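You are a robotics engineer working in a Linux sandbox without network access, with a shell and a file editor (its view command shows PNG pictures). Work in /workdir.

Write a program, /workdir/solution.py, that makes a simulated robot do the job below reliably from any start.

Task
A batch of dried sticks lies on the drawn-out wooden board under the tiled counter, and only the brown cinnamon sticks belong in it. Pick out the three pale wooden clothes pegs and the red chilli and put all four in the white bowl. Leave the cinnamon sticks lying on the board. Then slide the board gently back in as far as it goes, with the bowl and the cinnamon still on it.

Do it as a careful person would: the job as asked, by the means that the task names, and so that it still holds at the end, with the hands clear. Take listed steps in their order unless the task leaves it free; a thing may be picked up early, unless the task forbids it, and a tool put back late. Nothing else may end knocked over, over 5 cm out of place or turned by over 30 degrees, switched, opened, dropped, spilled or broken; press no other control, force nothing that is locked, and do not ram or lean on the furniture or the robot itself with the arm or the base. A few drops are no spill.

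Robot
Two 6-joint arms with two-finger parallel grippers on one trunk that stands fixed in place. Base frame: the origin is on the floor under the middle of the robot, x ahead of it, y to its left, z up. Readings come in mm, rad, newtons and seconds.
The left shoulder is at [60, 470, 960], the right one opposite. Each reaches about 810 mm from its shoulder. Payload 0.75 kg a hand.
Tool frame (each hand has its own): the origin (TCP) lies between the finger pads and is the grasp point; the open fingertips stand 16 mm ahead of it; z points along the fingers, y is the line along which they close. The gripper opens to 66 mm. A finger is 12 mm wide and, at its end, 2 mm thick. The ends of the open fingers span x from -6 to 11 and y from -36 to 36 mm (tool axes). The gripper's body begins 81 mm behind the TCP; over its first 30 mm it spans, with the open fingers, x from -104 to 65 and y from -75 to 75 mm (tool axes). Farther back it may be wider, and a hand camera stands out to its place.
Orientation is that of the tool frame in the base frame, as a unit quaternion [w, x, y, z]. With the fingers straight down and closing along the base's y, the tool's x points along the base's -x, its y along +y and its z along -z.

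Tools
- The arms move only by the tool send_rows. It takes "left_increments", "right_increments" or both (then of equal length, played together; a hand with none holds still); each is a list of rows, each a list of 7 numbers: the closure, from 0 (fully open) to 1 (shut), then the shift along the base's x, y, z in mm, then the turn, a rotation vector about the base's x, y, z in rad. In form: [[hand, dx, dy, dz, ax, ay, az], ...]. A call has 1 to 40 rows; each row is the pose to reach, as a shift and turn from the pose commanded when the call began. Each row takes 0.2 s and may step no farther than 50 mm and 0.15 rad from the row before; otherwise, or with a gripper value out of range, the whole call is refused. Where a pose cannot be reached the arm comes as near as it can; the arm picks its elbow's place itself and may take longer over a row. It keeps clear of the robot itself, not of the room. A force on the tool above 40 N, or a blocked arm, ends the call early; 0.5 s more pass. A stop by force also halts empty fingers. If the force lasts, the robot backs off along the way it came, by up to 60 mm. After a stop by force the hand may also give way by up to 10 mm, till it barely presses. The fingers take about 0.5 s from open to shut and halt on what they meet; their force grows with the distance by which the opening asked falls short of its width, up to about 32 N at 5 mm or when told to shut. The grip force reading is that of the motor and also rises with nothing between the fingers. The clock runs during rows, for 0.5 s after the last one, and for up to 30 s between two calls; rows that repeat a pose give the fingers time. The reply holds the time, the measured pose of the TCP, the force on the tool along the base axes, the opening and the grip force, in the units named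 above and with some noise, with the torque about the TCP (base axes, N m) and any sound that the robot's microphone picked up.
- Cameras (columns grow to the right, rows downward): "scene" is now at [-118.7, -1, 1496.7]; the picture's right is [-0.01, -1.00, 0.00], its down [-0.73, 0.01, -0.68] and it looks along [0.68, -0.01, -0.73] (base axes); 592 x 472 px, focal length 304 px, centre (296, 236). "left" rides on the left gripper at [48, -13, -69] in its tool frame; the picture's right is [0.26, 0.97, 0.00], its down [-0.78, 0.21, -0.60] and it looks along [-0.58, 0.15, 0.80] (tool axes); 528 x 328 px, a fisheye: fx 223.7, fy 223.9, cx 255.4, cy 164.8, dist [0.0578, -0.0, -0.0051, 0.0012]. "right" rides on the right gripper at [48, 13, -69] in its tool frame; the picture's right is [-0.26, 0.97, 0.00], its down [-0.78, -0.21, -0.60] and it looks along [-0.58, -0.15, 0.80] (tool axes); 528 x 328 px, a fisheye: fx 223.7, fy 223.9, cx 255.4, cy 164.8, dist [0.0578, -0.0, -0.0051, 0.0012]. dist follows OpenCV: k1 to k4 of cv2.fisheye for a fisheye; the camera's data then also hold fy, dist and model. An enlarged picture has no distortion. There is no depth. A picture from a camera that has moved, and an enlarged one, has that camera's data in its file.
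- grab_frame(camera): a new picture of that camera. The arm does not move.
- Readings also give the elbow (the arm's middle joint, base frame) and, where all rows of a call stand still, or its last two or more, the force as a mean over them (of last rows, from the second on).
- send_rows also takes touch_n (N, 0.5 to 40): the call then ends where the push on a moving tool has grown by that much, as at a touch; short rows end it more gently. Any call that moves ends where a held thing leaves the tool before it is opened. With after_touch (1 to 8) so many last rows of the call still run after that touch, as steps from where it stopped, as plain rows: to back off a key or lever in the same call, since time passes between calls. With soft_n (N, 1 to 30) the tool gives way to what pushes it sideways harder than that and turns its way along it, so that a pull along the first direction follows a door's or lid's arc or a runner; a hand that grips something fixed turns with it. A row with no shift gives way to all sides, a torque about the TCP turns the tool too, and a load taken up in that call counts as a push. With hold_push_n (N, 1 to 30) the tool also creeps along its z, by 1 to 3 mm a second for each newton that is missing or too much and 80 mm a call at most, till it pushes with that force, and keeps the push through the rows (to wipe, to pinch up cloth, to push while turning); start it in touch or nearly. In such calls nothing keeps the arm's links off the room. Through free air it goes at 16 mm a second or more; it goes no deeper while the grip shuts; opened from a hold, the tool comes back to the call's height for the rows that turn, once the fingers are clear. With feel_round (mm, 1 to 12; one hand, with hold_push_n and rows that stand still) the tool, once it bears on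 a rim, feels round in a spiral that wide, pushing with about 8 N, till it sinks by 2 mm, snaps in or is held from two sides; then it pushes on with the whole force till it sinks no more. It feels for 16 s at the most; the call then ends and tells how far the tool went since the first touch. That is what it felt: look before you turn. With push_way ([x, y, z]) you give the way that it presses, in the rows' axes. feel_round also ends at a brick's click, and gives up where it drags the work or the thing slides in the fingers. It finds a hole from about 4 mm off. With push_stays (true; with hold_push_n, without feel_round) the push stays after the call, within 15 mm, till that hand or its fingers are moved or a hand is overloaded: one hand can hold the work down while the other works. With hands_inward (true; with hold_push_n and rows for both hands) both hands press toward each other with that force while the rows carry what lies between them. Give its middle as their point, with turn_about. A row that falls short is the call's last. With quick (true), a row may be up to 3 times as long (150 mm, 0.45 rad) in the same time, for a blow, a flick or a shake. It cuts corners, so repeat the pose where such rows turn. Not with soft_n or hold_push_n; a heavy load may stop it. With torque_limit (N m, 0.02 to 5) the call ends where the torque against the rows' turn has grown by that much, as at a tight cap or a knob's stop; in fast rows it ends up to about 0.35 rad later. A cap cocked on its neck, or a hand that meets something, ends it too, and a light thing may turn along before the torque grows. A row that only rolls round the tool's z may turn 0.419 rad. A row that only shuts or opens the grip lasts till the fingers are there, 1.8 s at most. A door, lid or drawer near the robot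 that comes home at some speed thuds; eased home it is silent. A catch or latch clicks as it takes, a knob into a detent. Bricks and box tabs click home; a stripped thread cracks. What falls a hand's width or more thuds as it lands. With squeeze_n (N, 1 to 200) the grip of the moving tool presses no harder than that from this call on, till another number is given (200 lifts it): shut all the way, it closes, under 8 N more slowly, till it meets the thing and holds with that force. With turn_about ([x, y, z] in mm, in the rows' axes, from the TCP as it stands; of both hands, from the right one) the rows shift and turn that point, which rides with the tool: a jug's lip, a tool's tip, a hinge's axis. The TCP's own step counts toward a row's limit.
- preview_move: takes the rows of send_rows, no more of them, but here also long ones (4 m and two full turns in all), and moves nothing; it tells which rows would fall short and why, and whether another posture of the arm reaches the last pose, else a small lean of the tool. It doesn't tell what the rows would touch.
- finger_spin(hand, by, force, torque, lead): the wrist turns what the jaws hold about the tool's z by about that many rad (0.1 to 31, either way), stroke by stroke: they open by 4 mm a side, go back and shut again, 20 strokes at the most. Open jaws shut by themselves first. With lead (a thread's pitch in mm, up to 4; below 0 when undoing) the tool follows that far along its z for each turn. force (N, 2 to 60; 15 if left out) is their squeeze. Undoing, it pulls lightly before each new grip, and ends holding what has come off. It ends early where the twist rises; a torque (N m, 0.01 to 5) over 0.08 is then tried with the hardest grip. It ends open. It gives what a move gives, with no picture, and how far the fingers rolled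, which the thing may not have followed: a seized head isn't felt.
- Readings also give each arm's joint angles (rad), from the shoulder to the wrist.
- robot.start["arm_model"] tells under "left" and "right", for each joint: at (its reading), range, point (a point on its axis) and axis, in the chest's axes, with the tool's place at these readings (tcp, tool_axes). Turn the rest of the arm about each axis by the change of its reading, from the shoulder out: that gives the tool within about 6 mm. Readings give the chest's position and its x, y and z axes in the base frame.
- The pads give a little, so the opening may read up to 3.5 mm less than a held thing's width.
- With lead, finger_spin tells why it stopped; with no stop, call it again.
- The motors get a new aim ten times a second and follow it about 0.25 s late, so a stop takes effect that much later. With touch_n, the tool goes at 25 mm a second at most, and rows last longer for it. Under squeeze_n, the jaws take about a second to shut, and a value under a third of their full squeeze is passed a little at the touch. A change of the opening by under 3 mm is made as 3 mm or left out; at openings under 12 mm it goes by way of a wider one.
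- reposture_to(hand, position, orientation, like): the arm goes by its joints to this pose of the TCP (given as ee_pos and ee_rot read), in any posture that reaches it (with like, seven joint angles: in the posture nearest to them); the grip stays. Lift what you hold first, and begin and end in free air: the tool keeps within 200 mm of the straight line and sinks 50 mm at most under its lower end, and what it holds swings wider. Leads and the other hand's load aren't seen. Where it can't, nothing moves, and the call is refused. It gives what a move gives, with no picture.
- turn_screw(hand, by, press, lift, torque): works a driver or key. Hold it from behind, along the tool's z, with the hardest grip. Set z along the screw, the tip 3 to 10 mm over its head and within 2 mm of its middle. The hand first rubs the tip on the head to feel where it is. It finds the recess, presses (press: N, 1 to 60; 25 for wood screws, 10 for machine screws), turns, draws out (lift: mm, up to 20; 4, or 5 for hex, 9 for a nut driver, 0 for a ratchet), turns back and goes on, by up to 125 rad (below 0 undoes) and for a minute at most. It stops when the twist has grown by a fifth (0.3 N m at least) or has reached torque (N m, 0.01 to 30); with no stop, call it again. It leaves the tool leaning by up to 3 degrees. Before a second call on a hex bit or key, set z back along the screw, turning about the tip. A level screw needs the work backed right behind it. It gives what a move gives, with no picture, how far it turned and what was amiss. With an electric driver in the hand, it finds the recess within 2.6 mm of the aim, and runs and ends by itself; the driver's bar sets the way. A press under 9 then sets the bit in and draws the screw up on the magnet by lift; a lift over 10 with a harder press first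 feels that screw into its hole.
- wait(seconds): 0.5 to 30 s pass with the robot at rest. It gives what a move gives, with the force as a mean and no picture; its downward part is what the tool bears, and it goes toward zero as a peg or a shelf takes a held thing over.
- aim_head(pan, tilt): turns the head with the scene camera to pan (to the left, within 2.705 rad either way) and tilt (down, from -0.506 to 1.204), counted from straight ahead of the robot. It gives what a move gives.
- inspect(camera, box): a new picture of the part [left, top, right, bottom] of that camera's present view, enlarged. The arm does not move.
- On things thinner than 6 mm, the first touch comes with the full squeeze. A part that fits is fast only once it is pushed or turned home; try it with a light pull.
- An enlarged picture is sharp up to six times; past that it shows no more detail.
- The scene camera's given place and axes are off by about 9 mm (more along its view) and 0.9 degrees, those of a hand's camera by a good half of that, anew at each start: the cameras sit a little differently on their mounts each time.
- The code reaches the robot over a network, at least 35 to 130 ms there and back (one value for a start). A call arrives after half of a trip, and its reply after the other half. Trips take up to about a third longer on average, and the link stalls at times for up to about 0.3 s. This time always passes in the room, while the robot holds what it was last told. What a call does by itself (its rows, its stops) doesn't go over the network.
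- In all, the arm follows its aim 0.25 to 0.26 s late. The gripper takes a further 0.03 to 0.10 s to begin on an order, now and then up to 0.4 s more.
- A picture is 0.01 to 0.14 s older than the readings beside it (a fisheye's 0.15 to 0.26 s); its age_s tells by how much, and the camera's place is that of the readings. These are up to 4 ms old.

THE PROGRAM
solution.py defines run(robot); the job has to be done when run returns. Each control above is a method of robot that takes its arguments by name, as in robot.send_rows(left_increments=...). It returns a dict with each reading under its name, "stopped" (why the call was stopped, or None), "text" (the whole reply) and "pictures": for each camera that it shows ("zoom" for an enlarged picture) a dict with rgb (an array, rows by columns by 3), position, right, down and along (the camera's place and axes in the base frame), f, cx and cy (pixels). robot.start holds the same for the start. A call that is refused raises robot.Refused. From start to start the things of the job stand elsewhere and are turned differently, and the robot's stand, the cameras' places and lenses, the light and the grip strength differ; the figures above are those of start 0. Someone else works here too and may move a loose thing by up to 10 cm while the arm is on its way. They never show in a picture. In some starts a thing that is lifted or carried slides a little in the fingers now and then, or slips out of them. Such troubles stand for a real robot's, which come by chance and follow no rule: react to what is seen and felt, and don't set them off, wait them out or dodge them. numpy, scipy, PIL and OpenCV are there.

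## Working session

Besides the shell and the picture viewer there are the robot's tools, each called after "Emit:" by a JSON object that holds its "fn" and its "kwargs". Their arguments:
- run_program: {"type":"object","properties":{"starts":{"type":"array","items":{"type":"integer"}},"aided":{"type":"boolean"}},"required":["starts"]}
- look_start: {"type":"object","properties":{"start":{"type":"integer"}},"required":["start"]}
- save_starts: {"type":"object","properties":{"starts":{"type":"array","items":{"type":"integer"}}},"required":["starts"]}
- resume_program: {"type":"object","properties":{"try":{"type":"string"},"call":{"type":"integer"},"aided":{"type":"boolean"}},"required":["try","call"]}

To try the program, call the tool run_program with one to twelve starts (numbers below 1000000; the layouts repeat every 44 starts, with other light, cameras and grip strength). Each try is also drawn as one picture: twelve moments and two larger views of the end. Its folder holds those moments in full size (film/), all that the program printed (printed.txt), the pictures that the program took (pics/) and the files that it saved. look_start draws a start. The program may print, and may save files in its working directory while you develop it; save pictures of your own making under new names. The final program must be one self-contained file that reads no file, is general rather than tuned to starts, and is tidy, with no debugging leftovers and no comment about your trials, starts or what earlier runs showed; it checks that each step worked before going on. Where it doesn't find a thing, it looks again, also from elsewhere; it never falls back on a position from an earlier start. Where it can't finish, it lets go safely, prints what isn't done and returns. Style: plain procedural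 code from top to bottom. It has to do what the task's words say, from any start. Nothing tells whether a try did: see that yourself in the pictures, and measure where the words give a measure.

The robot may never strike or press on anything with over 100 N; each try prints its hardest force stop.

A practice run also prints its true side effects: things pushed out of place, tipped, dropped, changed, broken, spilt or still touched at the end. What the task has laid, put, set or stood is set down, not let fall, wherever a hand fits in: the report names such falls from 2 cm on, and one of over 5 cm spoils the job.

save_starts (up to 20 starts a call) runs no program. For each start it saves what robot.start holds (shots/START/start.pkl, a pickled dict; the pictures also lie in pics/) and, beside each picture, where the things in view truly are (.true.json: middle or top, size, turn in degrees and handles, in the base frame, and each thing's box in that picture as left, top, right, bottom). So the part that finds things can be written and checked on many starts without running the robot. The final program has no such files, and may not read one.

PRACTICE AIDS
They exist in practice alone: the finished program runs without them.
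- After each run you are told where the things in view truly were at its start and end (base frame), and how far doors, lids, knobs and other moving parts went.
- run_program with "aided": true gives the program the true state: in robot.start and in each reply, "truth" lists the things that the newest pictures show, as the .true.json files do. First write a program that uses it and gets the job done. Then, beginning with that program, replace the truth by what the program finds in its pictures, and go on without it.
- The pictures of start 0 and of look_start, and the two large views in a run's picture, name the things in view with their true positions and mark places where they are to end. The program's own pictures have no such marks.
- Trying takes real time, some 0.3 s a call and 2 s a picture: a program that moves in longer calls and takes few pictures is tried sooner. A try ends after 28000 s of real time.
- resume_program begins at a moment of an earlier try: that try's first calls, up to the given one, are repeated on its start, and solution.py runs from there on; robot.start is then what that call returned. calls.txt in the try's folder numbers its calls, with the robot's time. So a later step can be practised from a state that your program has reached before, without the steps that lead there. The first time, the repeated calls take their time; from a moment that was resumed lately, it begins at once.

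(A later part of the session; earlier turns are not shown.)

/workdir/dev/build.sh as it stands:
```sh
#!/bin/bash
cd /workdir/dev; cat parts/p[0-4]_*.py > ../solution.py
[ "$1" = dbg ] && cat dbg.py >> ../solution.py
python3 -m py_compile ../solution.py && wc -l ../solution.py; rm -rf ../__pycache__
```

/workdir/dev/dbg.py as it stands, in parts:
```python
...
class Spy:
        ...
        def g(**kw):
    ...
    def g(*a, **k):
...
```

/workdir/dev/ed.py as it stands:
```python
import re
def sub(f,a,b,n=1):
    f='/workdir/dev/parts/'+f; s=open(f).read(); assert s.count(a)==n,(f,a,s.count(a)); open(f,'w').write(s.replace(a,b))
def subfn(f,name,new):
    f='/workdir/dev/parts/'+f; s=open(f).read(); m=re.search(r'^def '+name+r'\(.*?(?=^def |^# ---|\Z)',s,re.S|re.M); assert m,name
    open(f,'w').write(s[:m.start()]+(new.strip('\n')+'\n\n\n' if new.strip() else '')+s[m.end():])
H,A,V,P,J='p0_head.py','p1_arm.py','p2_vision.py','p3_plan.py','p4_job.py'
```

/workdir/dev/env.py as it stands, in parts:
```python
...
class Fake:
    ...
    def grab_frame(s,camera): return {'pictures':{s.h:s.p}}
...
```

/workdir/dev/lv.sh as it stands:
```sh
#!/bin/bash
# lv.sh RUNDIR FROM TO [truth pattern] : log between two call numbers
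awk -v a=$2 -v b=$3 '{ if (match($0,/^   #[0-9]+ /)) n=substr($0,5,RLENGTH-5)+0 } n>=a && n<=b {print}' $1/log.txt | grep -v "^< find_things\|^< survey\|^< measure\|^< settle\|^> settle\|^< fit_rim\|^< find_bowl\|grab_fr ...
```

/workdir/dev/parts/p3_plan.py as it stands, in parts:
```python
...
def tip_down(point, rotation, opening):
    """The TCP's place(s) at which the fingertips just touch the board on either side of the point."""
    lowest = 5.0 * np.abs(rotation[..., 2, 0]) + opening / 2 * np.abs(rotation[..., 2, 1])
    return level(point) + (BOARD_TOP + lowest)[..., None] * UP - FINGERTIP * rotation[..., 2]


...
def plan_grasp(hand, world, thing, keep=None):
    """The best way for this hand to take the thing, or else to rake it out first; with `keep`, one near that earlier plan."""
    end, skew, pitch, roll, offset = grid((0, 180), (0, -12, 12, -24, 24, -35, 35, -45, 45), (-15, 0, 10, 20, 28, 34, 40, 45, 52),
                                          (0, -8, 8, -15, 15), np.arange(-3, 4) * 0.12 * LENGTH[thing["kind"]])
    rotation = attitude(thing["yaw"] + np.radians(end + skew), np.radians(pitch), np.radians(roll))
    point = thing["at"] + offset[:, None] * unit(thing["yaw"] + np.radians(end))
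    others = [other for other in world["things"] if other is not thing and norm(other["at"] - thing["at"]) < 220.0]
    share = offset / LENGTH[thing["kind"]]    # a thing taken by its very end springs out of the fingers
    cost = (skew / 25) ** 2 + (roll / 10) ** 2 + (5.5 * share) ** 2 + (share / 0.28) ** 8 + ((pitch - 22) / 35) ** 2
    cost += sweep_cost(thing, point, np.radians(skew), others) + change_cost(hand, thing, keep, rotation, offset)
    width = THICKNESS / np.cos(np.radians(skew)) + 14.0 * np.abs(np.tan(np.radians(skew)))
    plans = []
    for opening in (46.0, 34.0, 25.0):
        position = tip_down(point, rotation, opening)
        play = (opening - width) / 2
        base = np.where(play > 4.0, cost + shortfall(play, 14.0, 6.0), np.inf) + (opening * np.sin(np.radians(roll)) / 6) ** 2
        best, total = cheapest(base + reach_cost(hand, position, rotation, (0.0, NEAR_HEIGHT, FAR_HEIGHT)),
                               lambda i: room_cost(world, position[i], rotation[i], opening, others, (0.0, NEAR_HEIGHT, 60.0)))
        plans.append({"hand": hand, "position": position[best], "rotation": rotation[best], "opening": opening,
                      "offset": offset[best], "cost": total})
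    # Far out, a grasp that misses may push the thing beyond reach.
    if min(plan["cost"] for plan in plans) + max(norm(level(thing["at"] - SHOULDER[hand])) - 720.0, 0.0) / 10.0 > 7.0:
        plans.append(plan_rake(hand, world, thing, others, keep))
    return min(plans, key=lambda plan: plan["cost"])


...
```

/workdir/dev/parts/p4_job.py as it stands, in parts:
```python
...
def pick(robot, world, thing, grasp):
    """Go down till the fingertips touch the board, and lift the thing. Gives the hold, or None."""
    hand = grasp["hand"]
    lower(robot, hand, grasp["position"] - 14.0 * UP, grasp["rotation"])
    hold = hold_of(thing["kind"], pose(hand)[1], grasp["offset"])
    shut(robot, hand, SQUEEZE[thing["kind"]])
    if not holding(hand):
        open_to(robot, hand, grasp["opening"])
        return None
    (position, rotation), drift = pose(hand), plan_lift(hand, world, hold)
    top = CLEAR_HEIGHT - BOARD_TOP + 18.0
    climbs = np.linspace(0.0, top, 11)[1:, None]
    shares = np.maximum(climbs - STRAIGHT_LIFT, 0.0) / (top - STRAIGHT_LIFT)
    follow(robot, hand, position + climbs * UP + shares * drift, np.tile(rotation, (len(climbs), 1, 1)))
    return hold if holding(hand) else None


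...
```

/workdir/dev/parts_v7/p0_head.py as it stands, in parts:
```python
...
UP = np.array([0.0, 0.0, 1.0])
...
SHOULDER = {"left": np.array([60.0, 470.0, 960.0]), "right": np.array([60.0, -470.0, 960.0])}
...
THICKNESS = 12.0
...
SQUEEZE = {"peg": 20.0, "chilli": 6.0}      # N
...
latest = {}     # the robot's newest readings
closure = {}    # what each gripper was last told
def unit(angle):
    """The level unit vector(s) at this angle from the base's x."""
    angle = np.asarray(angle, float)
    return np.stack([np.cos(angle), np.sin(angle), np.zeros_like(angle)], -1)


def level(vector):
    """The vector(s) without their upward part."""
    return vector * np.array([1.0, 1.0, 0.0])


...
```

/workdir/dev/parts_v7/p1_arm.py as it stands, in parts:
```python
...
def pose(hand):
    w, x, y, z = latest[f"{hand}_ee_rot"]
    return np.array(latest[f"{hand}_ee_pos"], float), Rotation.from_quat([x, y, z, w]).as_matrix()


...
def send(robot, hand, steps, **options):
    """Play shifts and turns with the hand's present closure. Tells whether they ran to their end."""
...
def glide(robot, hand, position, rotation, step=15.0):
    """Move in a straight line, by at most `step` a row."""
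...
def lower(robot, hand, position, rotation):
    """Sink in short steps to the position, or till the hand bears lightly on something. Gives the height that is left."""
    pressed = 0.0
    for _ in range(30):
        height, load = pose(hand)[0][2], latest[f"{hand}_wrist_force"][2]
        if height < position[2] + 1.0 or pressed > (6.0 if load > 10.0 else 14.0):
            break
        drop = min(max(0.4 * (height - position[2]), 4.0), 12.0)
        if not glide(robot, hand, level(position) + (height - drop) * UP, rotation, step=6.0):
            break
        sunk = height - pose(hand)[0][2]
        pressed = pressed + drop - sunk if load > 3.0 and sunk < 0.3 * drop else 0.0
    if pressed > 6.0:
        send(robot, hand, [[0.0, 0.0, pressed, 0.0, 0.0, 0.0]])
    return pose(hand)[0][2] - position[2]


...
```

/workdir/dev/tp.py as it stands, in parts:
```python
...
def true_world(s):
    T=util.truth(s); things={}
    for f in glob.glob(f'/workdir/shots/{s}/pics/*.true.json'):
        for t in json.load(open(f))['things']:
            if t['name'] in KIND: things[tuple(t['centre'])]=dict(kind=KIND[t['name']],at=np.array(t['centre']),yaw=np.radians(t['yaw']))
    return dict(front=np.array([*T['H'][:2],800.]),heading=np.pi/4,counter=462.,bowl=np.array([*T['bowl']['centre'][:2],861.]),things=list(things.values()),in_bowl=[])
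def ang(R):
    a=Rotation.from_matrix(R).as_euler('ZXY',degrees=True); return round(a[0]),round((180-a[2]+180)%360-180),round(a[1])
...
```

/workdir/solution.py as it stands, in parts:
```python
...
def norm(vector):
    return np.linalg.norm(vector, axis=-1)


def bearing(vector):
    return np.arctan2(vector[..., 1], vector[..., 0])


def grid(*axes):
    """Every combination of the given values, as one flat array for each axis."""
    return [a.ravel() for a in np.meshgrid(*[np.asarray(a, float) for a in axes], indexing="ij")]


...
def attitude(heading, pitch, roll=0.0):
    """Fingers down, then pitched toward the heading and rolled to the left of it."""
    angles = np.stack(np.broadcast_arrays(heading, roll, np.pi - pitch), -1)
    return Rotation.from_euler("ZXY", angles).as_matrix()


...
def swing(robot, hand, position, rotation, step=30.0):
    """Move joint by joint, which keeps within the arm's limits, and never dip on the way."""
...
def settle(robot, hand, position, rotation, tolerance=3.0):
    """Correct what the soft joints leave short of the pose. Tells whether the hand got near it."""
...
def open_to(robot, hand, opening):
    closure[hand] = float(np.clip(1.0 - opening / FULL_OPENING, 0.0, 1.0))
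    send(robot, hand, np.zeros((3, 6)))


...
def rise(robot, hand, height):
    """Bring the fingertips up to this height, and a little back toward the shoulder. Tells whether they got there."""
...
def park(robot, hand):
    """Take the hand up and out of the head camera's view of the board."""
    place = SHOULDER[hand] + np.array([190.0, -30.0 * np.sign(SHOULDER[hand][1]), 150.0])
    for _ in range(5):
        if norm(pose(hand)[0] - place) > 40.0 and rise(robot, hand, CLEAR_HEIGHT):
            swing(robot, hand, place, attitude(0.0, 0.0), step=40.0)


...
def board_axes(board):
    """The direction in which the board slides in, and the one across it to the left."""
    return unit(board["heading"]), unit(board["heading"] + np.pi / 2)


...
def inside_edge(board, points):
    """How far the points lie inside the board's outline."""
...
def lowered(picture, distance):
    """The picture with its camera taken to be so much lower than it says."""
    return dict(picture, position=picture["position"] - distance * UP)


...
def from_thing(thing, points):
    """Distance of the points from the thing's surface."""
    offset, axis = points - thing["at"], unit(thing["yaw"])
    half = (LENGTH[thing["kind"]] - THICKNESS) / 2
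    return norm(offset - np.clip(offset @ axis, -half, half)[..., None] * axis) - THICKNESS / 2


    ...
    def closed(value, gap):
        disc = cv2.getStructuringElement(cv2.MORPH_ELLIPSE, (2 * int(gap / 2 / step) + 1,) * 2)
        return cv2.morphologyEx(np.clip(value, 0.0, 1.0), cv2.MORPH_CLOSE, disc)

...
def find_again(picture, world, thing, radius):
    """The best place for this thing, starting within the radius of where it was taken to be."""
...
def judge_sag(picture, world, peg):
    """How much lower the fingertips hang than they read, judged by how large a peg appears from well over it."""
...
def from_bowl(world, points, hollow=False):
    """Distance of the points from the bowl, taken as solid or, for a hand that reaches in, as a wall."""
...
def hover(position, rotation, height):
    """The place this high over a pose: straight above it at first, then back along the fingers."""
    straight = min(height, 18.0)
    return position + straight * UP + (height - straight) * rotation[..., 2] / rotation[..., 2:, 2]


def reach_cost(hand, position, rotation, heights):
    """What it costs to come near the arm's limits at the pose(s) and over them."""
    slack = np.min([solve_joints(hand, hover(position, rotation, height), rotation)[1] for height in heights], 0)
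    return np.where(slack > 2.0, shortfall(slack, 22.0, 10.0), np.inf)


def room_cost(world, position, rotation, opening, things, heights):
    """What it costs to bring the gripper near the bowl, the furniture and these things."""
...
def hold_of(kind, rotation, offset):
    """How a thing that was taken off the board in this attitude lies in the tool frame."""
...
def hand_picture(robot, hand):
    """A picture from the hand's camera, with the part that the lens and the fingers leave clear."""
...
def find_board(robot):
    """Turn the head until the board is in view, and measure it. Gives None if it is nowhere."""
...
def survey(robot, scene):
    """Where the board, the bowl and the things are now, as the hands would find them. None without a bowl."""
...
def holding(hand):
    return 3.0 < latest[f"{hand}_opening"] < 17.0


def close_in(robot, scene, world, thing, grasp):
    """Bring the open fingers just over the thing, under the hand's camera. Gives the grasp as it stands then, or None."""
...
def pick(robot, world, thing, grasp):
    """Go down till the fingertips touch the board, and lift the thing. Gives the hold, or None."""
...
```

```bash
cd /workdir; cat dev/tv7.py; ls runs/034_start221/pics | head -60 | tr '\n' ' '; W=170 dev/lv.sh runs/034_start221 69 86
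```

```text
exec(open('/workdir/dev/env.py').read())
ims=[]
for spec in sys.argv[1:]:
  run,calls=spec.split(':'); calls=list(map(int,calls.split(',')))
  for r,p in records('/workdir/runs/'+run,'find_again'):
    if r['call'] not in calls: continue
    _,w,t,rad=r['args']; pts,col,seen=board_view(p,w,t['at'],80,0.5,2.0); pr=evidence(*board_view(p,w,t['at'],80,1.0,2.0)[1:],1.0)[t['kind']]
    a=np.clip(np.exp(col)*(.5+.5*seen[...,None]),0,255).astype(np.uint8).copy(); b=cv2.resize(np.dstack([pr*255]*3).astype(np.uint8),a.shape[:2])
    s=find_again(p,w,t,rad)
    for k in(-1,1): cv2.circle(a,tuple((2*(s['at']+k*unit(s['yaw'])*LENGTH[t['kind']]/2-pts[0,0]))[:2].round().astype(int).tolist()),3,(0,255,0),-1)
    cv2.putText(a,f"{run[4:]} {r['call']} {s['fit']:.2f}",(3,14),0,.5,(255,255,255),1)
    raw=cv2.resize((p['rgb']*(.6+.4*p['clear'][...,None])).astype(np.uint8),(517,321))
    ims.append(np.hstack([raw,a,b]))
ims+=[ims[0]*0]*(-len(ims)%2)
M=np.vstack([np.hstack(ims[i:i+2]) for i in range(0,len(ims),2)])
util.save('/workdir/dev/m0.png',cv2.resize(M,None,fx=.8,fy=.8,interpolation=cv2.INTER_AREA))
000_left.json 000_left.png 000_right.json 000_right.png 000_scene.json 000_scene.png 005_scene.json 005_scene.png 006_zoom.json 006_zoom.png 007_zoom.json 007_zoom.png 010_right.json 010_right.png 012_right.json 012_right.png 014_right.json 014_right.png 028_right.json 028_right.png 032_right.json 032_right.png 046_zoom.json 046_zoom.png 050_right.json 050_right.png 053_right.json 053_right.png 055_right.json 055_right.png 060_zoom.json 060_zoom.png 064_right.json 064_right.png 067_right.json 067_right.png 069_right.json 069_right.png 072_right.json 072_right.png 086_zoom.json 086_zoom.png 089_right.json 089_right.png 091_right.json 091_right.png 094_right.json 094_right.png 109_zoom.json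 109_zoom.png 112_right.json 112_right.png 114_right.json 114_right.png 116_right.json 116_right.png 121_right.json 121_right.png 139_zoom.json 139_zoom.png < choose [18.24, {kind=peg at=[ 702.3 -186.3 806. ] yaw=-0.75 fit=0.55 tried=[]}, {hand=right position=[ 701.4 -195.8 819.1] rotation=(2, 34, 8) opening=46.00 offset=10.8
> close_in [{kind=peg at=[ 702.3 -186.3 806. ] yaw=-0.75 fit=0.55 tried=[]}, {hand=right position=[ 701.4 -195.8 819.1] rotation=(2, 34, 8) opening=46.00 offset=10.80 cos
 #70 t128 r n19 d[ 389. 226. -224.8] a[ 7.3 -31.2 0.9] -> [ 633.3 -214.1 915.2] F[-18.1 -10.5 0.9] op45.5 g0.0 
 TRUTH chilli[614, -53, 810]38.0 bowl[612, -54, 830]56.0 peg[580, 175, 805]-31.0 peg[617, 104, 805]39.0 peg[707, -169, 805]-45.0 board[764, 180, 786]199.6 stick[742, -133
< judge_sag 1.33
< find_again {kind=peg at=[ 698. -180.5 806. ] yaw=-0.77 fit=0.70}
 #72 t133 r n5 d[ 35.1 17.7 -36.1] a[ 0.1 -0.8 -1.6] -> [ 670.2 -197.1 879.6] F[-23.5 -13.6 -1.1] op45.5 g0.2 
< find_again {kind=peg at=[ 699.5 -179.1 806. ] yaw=-0.80 fit=0.73}
 #74 t135 r n4 d[ 19.7 6.9 -30.5] a[ 0.2 0.4 -1.5] -> [ 688.8 -189.8 849.6] F[-28.5 -15.2 0.7] op45.5 g0.0 
< find_again {kind=peg at=[ 701.1 -176.5 806. ] yaw=-0.78 fit=0.73}
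< close_in {hand=right position=[ 700.4 -186.5 819.1] rotation=(0, 34, 8) opening=46.00 offset=10.80 cost=8.56}
> pick [{kind=peg at=[ 701.6 -177. 806. ] yaw=-0.78 fit=0.55 tried=[]}, {hand=right position=[ 700.4 -186.5 819.1] rotation=(0, 34, 8) opening=46.00 offset=10.80 cost=8.5
> lower [right, [ 700.4 -186.5 805.1], (0, 34, 8)]
 #76 t137 r n4 d[ 11.6 3.3 -12. ] a[-0.1 0.2 1. ] -> [ 699.9 -184. 836.6] F[-31.8 -15.3 0.7] op45.5 g0.1 
 #77 t138 r n4 d[ 0.5 -2.5 -12. ] a[-0.2 -0. -0.3] -> [ 702.1 -186.4 825.1] F[0.6 0.1 3. ] op45.5 g0.0 
 #78 t139 r n3 d[-1.7 -0.1 -8. ] a[ 0.3 -0.3 -0. ] -> [ 702.5 -186.3 819.2] F[24.4 12. 5.2] op45.5 g0.1 
 #79 t141 r n3 d[-2.1 -0.2 -5.6] a[-0.3 0.4 0.1] -> [ 702.6 -186.3 819.1] F[24.7 11.6 7.6] op45.9 g0.9 
 #80 t142 r n3 d[-2.2 -0.2 -5.6] a[-0.6 0.6 0.4] -> [ 702.7 -186.4 819.3] F[7.4 3.5 7.8] op46.2 g0.9 
 #81 t143 r n3 d[-2.3 -0.1 -5.7] a[-0.4 0.9 0.1] -> [ 701.2 -187.3 818.5] F[-15. -8.2 7.4] op46.2 g0.6 
 #82 t144 r n1 d[ 0. 0. 16.2] a[0. 0. 0.] -> [ 697.8 -188.7 818.9] F[19.3 9. 1.6] op45.9 g0.5 
< lower 13.79
 #83 t147 r n7 d[0. 0. 0.] a[0. 0. 0.] -> [ 695. -186.5 821.6] F[-0.7 0.9 3.5] op0.0 g9.2 
< shut 0.00
 #84 t149 r n3 d[0. 0. 0.] a[0. 0. 0.] -> [ 694.3 -187.2 820.2] F[8.2 5. 5.1] op45.5 g0.6 
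< pick None
 #85 t151 r n9 d[-21.4 -9.5 117.2] a[0. 0. 0.] -> [ 673.3 -199.4 903.9] F[-3.4 -2.7 -8.4] op45.5 g0.1 
 #86 t152 r n4 d[-6.2 -2.7 33.9] a[0. 0. 0.] -> [ 668.2 -201.1 937.5] F[ 0.6 0.6 -9.4] op45.5 g0.0 
```

```bash
cd /workdir; cat dev/env.py; cat dev/t_sag.py | head -50; python3 dev/tv7.py 034_start221:75,101 034_start232:112,134
```

```text
import sys,time,pickle,json,glob,os; sys.path.insert(0,'/workdir/dev')
import util
exec(''.join(open(f).read() for f in sorted(glob.glob('/workdir/dev/parts/p[0-4]_*.py'))))
np.set_printoptions(precision=1, suppress=True, linewidth=200)
KIND={'dolly peg':'peg','dried chilli':'chilli','cinnamon stick':'cinnamon','soup bowl':'bowl'}
class Fake:
    def __init__(s,p,h): s.p=p; s.h=h
    def grab_frame(s,camera): return {'pictures':{s.h:s.p}}
def records(run,name):
    """yield (record, picture) for traced vision calls"""
    D=pickle.load(open(run+'/rec.pkl','rb'))
    files=[(f,json.load(open(f))) for f in sorted(glob.glob(run+'/pics/*.json')) if not f.endswith('true.json') and '/000_' not in f and not f.endswith('scene.json')]
    calls=sorted({r['call'] for r in D['rec']})
    files=files[1:]
    if len(files)!=len(calls): print('mismatch',run,len(files),len(calls))
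    for r in D['rec']:
        if r['name']!=name: continue
        f=files[calls.index(r['call'])][0][:-5]+'.png'; p=util.load(f); h=f[:-4].split('_')[-1]
        if h!='zoom':
            latest.update(r['latest']); p=hand_picture(Fake(p,h),h)
        else: p['position']=r['args'][0]['position']
        r['hand']=h; r['file']=f
        yield r,p
def true_near(r,kind,at):
    c=[t for t in r['truth'] if KIND.get(t['name'])==kind]
    return min(c,key=lambda t:norm(level(np.array(t['centre'])-at))) if c else None
from env import *
for run in sys.argv[1:]:
    D=pickle.load(open(run+'/rec.pkl','rb')); C=D['calls']; print(run)
    for i,(n,h,rows,r) in enumerate(C):
        if len(rows)==7 and rows[0][0]==1.0 and not np.any(np.array(rows)[:,1:]):
            out=[]
            for j in (i-2,i-1,i):
                latest.update(C[j][3]); p,R=pose(h); out.append((p+16*R[:,2])[2]-5*abs(R[2,0])-800)
            w=p-200*R[:,2]-SHOULDER[h]
            fa=[x for x in D['rec'] if x['name']=='find_again' and x['call']<n][-1:]
            e=''
            if fa and out[-1]<35:
                t=true_near(fa[0],fa[0]['result']['kind'],fa[0]['result']['at'])
                if t:
                    d=fa[0]['result']['at']-np.array(t['centre']); o=level(p-SHOULDER[h]); o/=norm(o)
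                    e=f"seen-true radial {d@o:.0f} tang {d@np.cross(UP,o):.0f}"
            print(f"  #{n} {h[0]} span {norm(w):.0f} pitch {np.degrees(np.arccos(-R[2,2])):.0f} tipz {np.array(out)} op {r[h+'_opening']} {e}")
```

View /workdir/dev/m0.png

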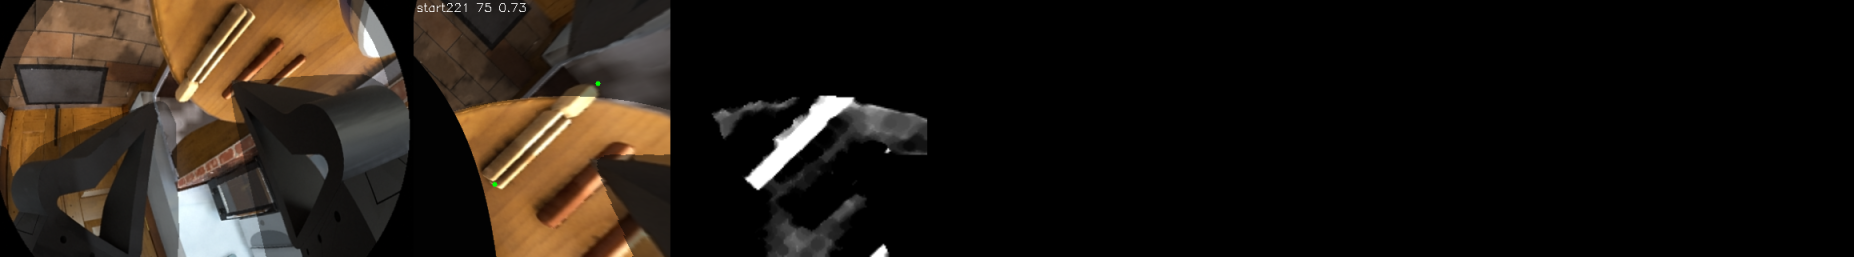

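```bash
cd /workdir/dev; python3 - <<'EOF'
from ed import *
sub(P,"""    width = THICKNESS / np.cos(np.radians(skew)) + 14.0 * np.abs(np.tan(np.radians(skew)))
    plans = []
    for opening in (46.0, 34.0, 25.0):
        position = tip_down(point, rotation, opening)
""","""    width = THICKNESS / np.cos(np.radians(skew)) + 16.0 * np.abs(np.tan(np.radians(skew)))
    # A leaning finger is lowest behind its tip, and of two the higher one needs the longer way to come down.
    point = point + (7.0 * np.sin(np.radians(skew)) + 0.3 * roll)[:, None] * unit(thing["yaw"] + np.radians(end + 90))
    plans = []
    for opening in (46.0, 34.0, 25.0, 58.0):
        position = tip_down(point, rotation, opening)
""")
subfn(A,'shut','''
def shut(robot, hand, force, press):
    """Close the fingers with this force, while the hand is told to sink by `press`, which keeps them on the board."""
    closure[hand] = 1.0
    send(robot, hand, np.tile([0.0, 0.0, -press, 0.0, 0.0, 0.0], (7, 1)), squeeze_n=force)
    if press:
        send(robot, hand, [[0.0, 0.0, press, 0.0, 0.0, 0.0]])
''')
sub(A,"""        height, load = pose(hand)[0][2], latest[f"{hand}_wrist_force"][2]
        if height < position[2] + 1.0 or pressed > (6.0 if load > 10.0 else 14.0):
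            break
        drop = min(max(0.4 * (height - position[2]), 4.0), 12.0)
        if not glide(robot, hand, level(position) + (height - drop) * UP, rotation, step=6.0):
            break
        sunk = height - pose(hand)[0][2]
""","""        now, load = pose(hand)[0], latest[f"{hand}_wrist_force"][2]
        if now[2] < position[2] + 1.0 or pressed > (6.0 if load > 10.0 else 14.0):
            break
        drop = min(max(0.4 * (now[2] - position[2]), 4.0), 12.0)
        if not glide(robot, hand, level(now if pressed else position) + (now[2] - drop) * UP, rotation, step=6.0):
            break
        sunk = now[2] - pose(hand)[0][2]
""")
sub(J,"""    shut(robot, hand, SQUEEZE[thing["kind"]])
""","""    askew = max(abs(grasp["rotation"][:, 1] @ axis) for axis in (unit(thing["yaw"]), 4.0 * UP)) > 0.45
    shut(robot, hand, SQUEEZE[thing["kind"]], 12.0 if askew else 0.0)
""")
sub(J,"""    lower(robot, hand, grasp["position"] - 14.0 * UP, grasp["rotation"])
    hold =""","""    lower(robot, hand, grasp["position"] - 14.0 * UP, grasp["rotation"])
    hold =""")
EOF
./build.sh dbg; cat > t_l1.py <<'EOF'
exec(open("/workdir/dev/t_rake.py").read().split("if __name__==")[0])
for s in range(44):
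    w=true_world(s); w['in_bowl']=['chilli']; [t.update(tried=[]) for t in w['things']]
    for t in w['things']:
        if t['kind']=='cinnamon': continue
        G=[plan_grasp(h,w,t) for h in SHOULDER]; g=min(G,key=lambda g:g['cost']); a=ang(g['rotation']); sk=(a[0]-np.degrees(t['yaw'])+90)%180-90
        if g['cost']>3.5 or abs(sk)>30 or 'rake' in g: print(s,t['kind'],t['at'][:2],round(np.degrees(t['yaw'])),g['hand'],'RAKE'*('rake' in g),a,'skew',round(sk),'w',g['opening'],'o',round(g['offset']),'c',round(g['cost'],1),flush=True)
EOF
time python3 t_l1.py
```

```text
1395 ../solution.py
1 peg [593.  91.] 49 left  (-86, 40, 0) skew 45 w 58.0 o 0 c 3.6
1 peg [ 706. -169.] -45 right  (0, 40, 8) skew 45 w 46.0 o 11 c 10.7
3 peg [ 695. -170.] 140 right  (5, 40, 0) skew 45 w 58.0 o 11 c 4.4
5 peg [ 671. -202.] -59 right  (-14, 34, 0) skew 45 w 58.0 o 11 c 3.9
9 peg [718. -93.] 80 right RAKE (45, 52, 0) skew -35 w 46.0 o -32 c 5.2
12 peg [670. -64.] 98 right  (53, 45, 0) skew -45 w 58.0 o -11 c 5.7
20 peg [576.  85.] -131 left  (-96, 45, 0) skew 35 w 58.0 o 0 c 2.7
21 peg [ 682. -120.] 95 right  (60, 45, 0) skew -35 w 58.0 o -11 c 3.6
23 peg [ 654. -138.] -50 right  (85, 45, -8) skew -45 w 58.0 o 11 c 8.0
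24 peg [599.  81.] -160 left  (-15, 28, 0) skew -35 w 58.0 o 0 c 2.0
25 peg [ 643. -148.] -45 right  (-10, 28, 8) skew 35 w 46.0 o 11 c 5.1
26 peg [ 701. -163.] -45 right  (0, 40, 8) skew 45 w 46.0 o 22 c 12.6
30 peg [ 684. -148.] 136 right  (1, 45, 0) skew 45 w 58.0 o 0 c 4.0
31 peg [ 666. -133.] -56 right  (-11, 45, 0) skew 45 w 58.0 o 0 c 5.0
33 peg [ 638. -102.] 130 right  (-5, 40, 0) skew 45 w 58.0 o 11 c 5.3
real	0m57.800s
user	0m54.314s
sys	0m2.676s
```

```bash
cd /workdir/dev; cat mkexp.sh; cat > e7.py <<'EOF'


# ================= experiment: askew grasps
import pickle, traceback
FAM = [(45, 8, 40), (35, 15, 34), (20, 25, 28), (0, 35, 14), (45, 0, 45), (35, 0, 45)]
def truth_things(tr):
    K = {'dolly peg': 'peg', 'dried chilli': 'chilli', 'cinnamon stick': 'cinnamon'}
    return [dict(kind=K[t['name']], at=level(np.array(t['centre'], float)) + 806 * UP, yaw=np.radians(t['yaw']), tried=[], z=t['centre'][2]) for t in tr if t['name'] in K]
def free_spots(world, thing):
    inward, left = board_axes(world)
    depth, side = grid(np.arange(40, 300, 15), np.arange(-240, 241, 15))
    spot = world['front'] + depth[:, None] * inward + side[:, None] * left + 6 * UP
    others = [o for o in world['things'] if o is not thing]
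    gap = np.min([inside_edge(world, spot), from_bowl(world, spot) - 70, *[from_thing(o, spot) for o in others]], 0)
    return spot, gap
def test_pose(fam, sign, end, thing, opening, b):
    skew, roll, pitch = fam
    R = attitude(thing['yaw'] + np.radians(end + sign * skew), np.radians(pitch), np.radians(sign * roll))
    return tip_down(thing['at'] + b * sign * unit(thing['yaw'] + np.radians(end + 90)), R, opening), R
def run(robot):
    latest.update(robot.start); closure.update(left=0.0, right=0.0)
    rng = np.random.default_rng(int(abs(latest['left_wrist_force'][0]) * 1000 + latest['right_ee_pos'][0] * 10))
    for hand in SHOULDER: park(robot, hand)
    scene = find_board(robot)
    scene.update(offsets=[], tried=[], in_bowl=[], draws=0, allowance={}, bowl_place=np.zeros(2), bowl_seen=np.zeros(2), pulled=False, swung=0.0)
    world = survey(robot, scene); hand = 'left'
    thing = min([t for t in world['things'] if t['kind'] == 'peg' and t['fit'] > 0.6], key=lambda t: plan_grasp(hand, world, t)['cost'])
    spot, gap = free_spots(world, thing)
    d = norm(level(spot - SHOULDER[hand]))
    home = spot[np.argmax(np.minimum(gap, 90) - np.abs(d - 570) / 4)]
    print('home', home.round(), 'gap', round(gap[np.argmax(np.minimum(gap, 90) - np.abs(d - 570) / 4)]), 'd', round(norm(level(home - SHOULDER[hand]))))
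    radial = bearing(home - SHOULDER[hand]); OUT = []
    def put(hold, R):
        rise(robot, hand, 870.)
        p = home - R @ hold['middle']
        settle(robot, hand, p + 20 * UP, R, tolerance=8.0); lower(robot, hand, p - 8 * UP, R)
        open_to(robot, hand, 30.); rise(robot, hand, 880.)
        thing.update(at=home.copy(), yaw=bearing(R @ hold['axis']))
    grasp = close_in(robot, scene, world, thing, plan_grasp(hand, world, thing)); hold = pick(robot, world, thing, grasp)
    R = Rotation.from_euler('z', radial - bearing(grasp['rotation'] @ hold['axis'])).as_matrix() @ grasp['rotation']
    swing(robot, hand, hover(home, R, 100.), R); put(hold, R)
    others = [o for o in world['things'] if o is not thing]
    try:
      for trial in range(22):
        for _ in range(30):
            f = rng.integers(len(FAM)); fam = FAM[f]
            opening = rng.choice((34., 46.) if fam[1] > 20 else (46., 58.)); press = rng.choice((0., 12., 12., 22.) if fam[1] < 10 else (12., 22., 30.)); b = rng.uniform(-7, 16)
            opts = []
            for sign in (-1, 1):
                for end in (0, 180):
                    p, R = test_pose(fam, sign, end, thing, opening, b)
                    c = reach_cost(hand, p[None], R[None], (0., 30., 105.))[0] + 0.3 * room_cost(world, p[None], R[None], opening, others, (0., 30.))[0]
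                    opts.append((c + 2 * (1 - np.cos(thing['yaw'] + np.radians(end + sign * fam[0]) - radial)) + rng.uniform(0, .2), sign, end))
            c, sign, end = min(opts)
            if c < 5: break
        else: print('stuck'); break
        closure[hand] = 1 - opening / 66; sag = 0.; rec = dict(fam=fam, sign=sign, opening=opening, press=press, b=b, pics=[], est=[])
        for height in (105., 30.):
            p, R = test_pose(fam, sign, end, thing, opening, 0.)
            if height > 100: swing(robot, hand, hover(p, R, height), R)
            else: settle(robot, hand, hover(p, R, height), R, tolerance=6.)
            picture = hand_picture(robot, hand)
            tt = min([t for t in truth_things(latest['truth']) if t['kind'] == 'peg'], key=lambda t: norm(t['at'] - thing['at']))
            if height > 100:
                if norm(tt['at'] - thing['at']) > 25: thing['at'] = tt['at']
                dy = (tt['yaw'] - thing['yaw'] + np.pi / 2) % np.pi - np.pi / 2; thing['yaw'] += dy
                sag = judge_sag(picture, world, thing)
            seen = find_again(lowered(picture, sag), world, thing, 36.)
            rec['pics'].append((picture, pickle.loads(pickle.dumps(world)), dict(thing))); rec['est'].append(seen)
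            miss = level(seen['at'] - thing['at']); miss -= (miss @ unit(seen['yaw'])) * unit(seen['yaw']) * (height < 100)
            thing['at'] = thing['at'] + miss; thing['yaw'] += (seen['yaw'] - thing['yaw'] + np.pi / 2) % np.pi - np.pi / 2
        p, R = test_pose(fam, sign, end, thing, opening, b)
        normal = sign * unit(thing['yaw'] + np.radians(end + 90))
        low = lower(robot, hand, p - 14 * UP, R) - 14
        down = pose(hand); hold = hold_of('peg', down[1], 0.)
        shut(robot, hand, 20., press); op = latest[f'{hand}_opening']; closed = pose(hand)
        ok = holding(hand)
        if ok: rise(robot, hand, 870.); ok = holding(hand)
        rec.update(true=tt, sag=sag, low=low, normal=normal, err=(thing['at'] - tt['at']) @ normal, aim=(down[0] - p) @ normal, rose=(closed[0] - down[0])[2], op=op, ok=ok, p=p, R=R)
        OUT.append(rec)
        if ok:
            R2 = attitude(thing['yaw'] + np.radians(end + sign * fam[0]), np.radians(fam[2]), np.radians(sign * fam[1]))
            if abs(np.sin(bearing(R2 @ hold['axis']) - radial)) > 0.8:
                R2 = Rotation.from_euler('z', 0.6 * ((radial - bearing(R2 @ hold['axis']) + np.pi / 2) % np.pi - np.pi / 2)).as_matrix() @ R2
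                swing(robot, hand, hover(home, R2, 80.), R2)
            put(hold, R2)
        else:
            open_to(robot, hand, opening); rise(robot, hand, 880.)
            latest.update(robot.grab_frame(camera=hand))
            tt = min([t for t in truth_things(latest['truth']) if t['kind'] == 'peg'], key=lambda t: norm(t['at'] - thing['at']))
            rec['after'] = tt; thing.update(at=tt['at'], yaw=tt['yaw'])
    except Exception: print(traceback.format_exc()[-400:])
    print(len(OUT), 'trials', sum(r['ok'] for r in OUT), 'ok')
    pickle.dump(OUT, open('exp.pkl', 'wb'))
EOF
cat parts/p[0-4]_*.py e7.py > ../solution.py; python3 -m py_compile ../solution.py; rm -rf ../__pycache__
cat > t_free.py <<'EOF'
exec(open("/workdir/dev/tp.py").read().split("if __name__==")[0]); exec(open('e7.py').read())
o=[]
for s in range(44):
    w=true_world(s); [t.update(tried=[]) for t in w['things']]
    th=min([t for t in w['things'] if t['kind']=='peg'],key=lambda t:norm(t['at']-SHOULDER['left']))
    spot,gap=free_spots(w,th); d=norm(level(spot-SHOULDER['left'])); sc=np.minimum(gap,90)-np.abs(d-570)/4; i=sc.argmax()
    o.append((round(sc[i]),s,round(gap[i]),round(d[i])))
print(sorted(o)[::-1][:16])
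EOF
python3 t_free.py
```

```text
#!/bin/bash
# mkexp.sh FILE : parts + FILE (overrides run) + dbg
cd /workdir/dev; cat parts/p[0-4]_*.py > ../solution.py; echo >> ../solution.py; cat $1 >> ../solution.py; cat dbg.py >> ../solution.py
python3 -m py_compile ../solution.py && wc -l ../solution.py; rm -rf ../__pycache__
[(90, 24, 102, 570), (90, 23, 104, 571), (90, 1, 107, 571), (89, 41, 97, 574), (87, 20, 93, 560), (85, 39, 89, 583), (84, 11, 90, 545), (82, 9, 89, 598), (79, 12, 90, 525), (79, 6, 86, 541), (78, 31, 87, 535), (78, 29, 87, 531), (77, 38, 92, 517), (77, 22, 77, 568), (76, 10, 99, 512), (75, 26, 87, 521)]
```

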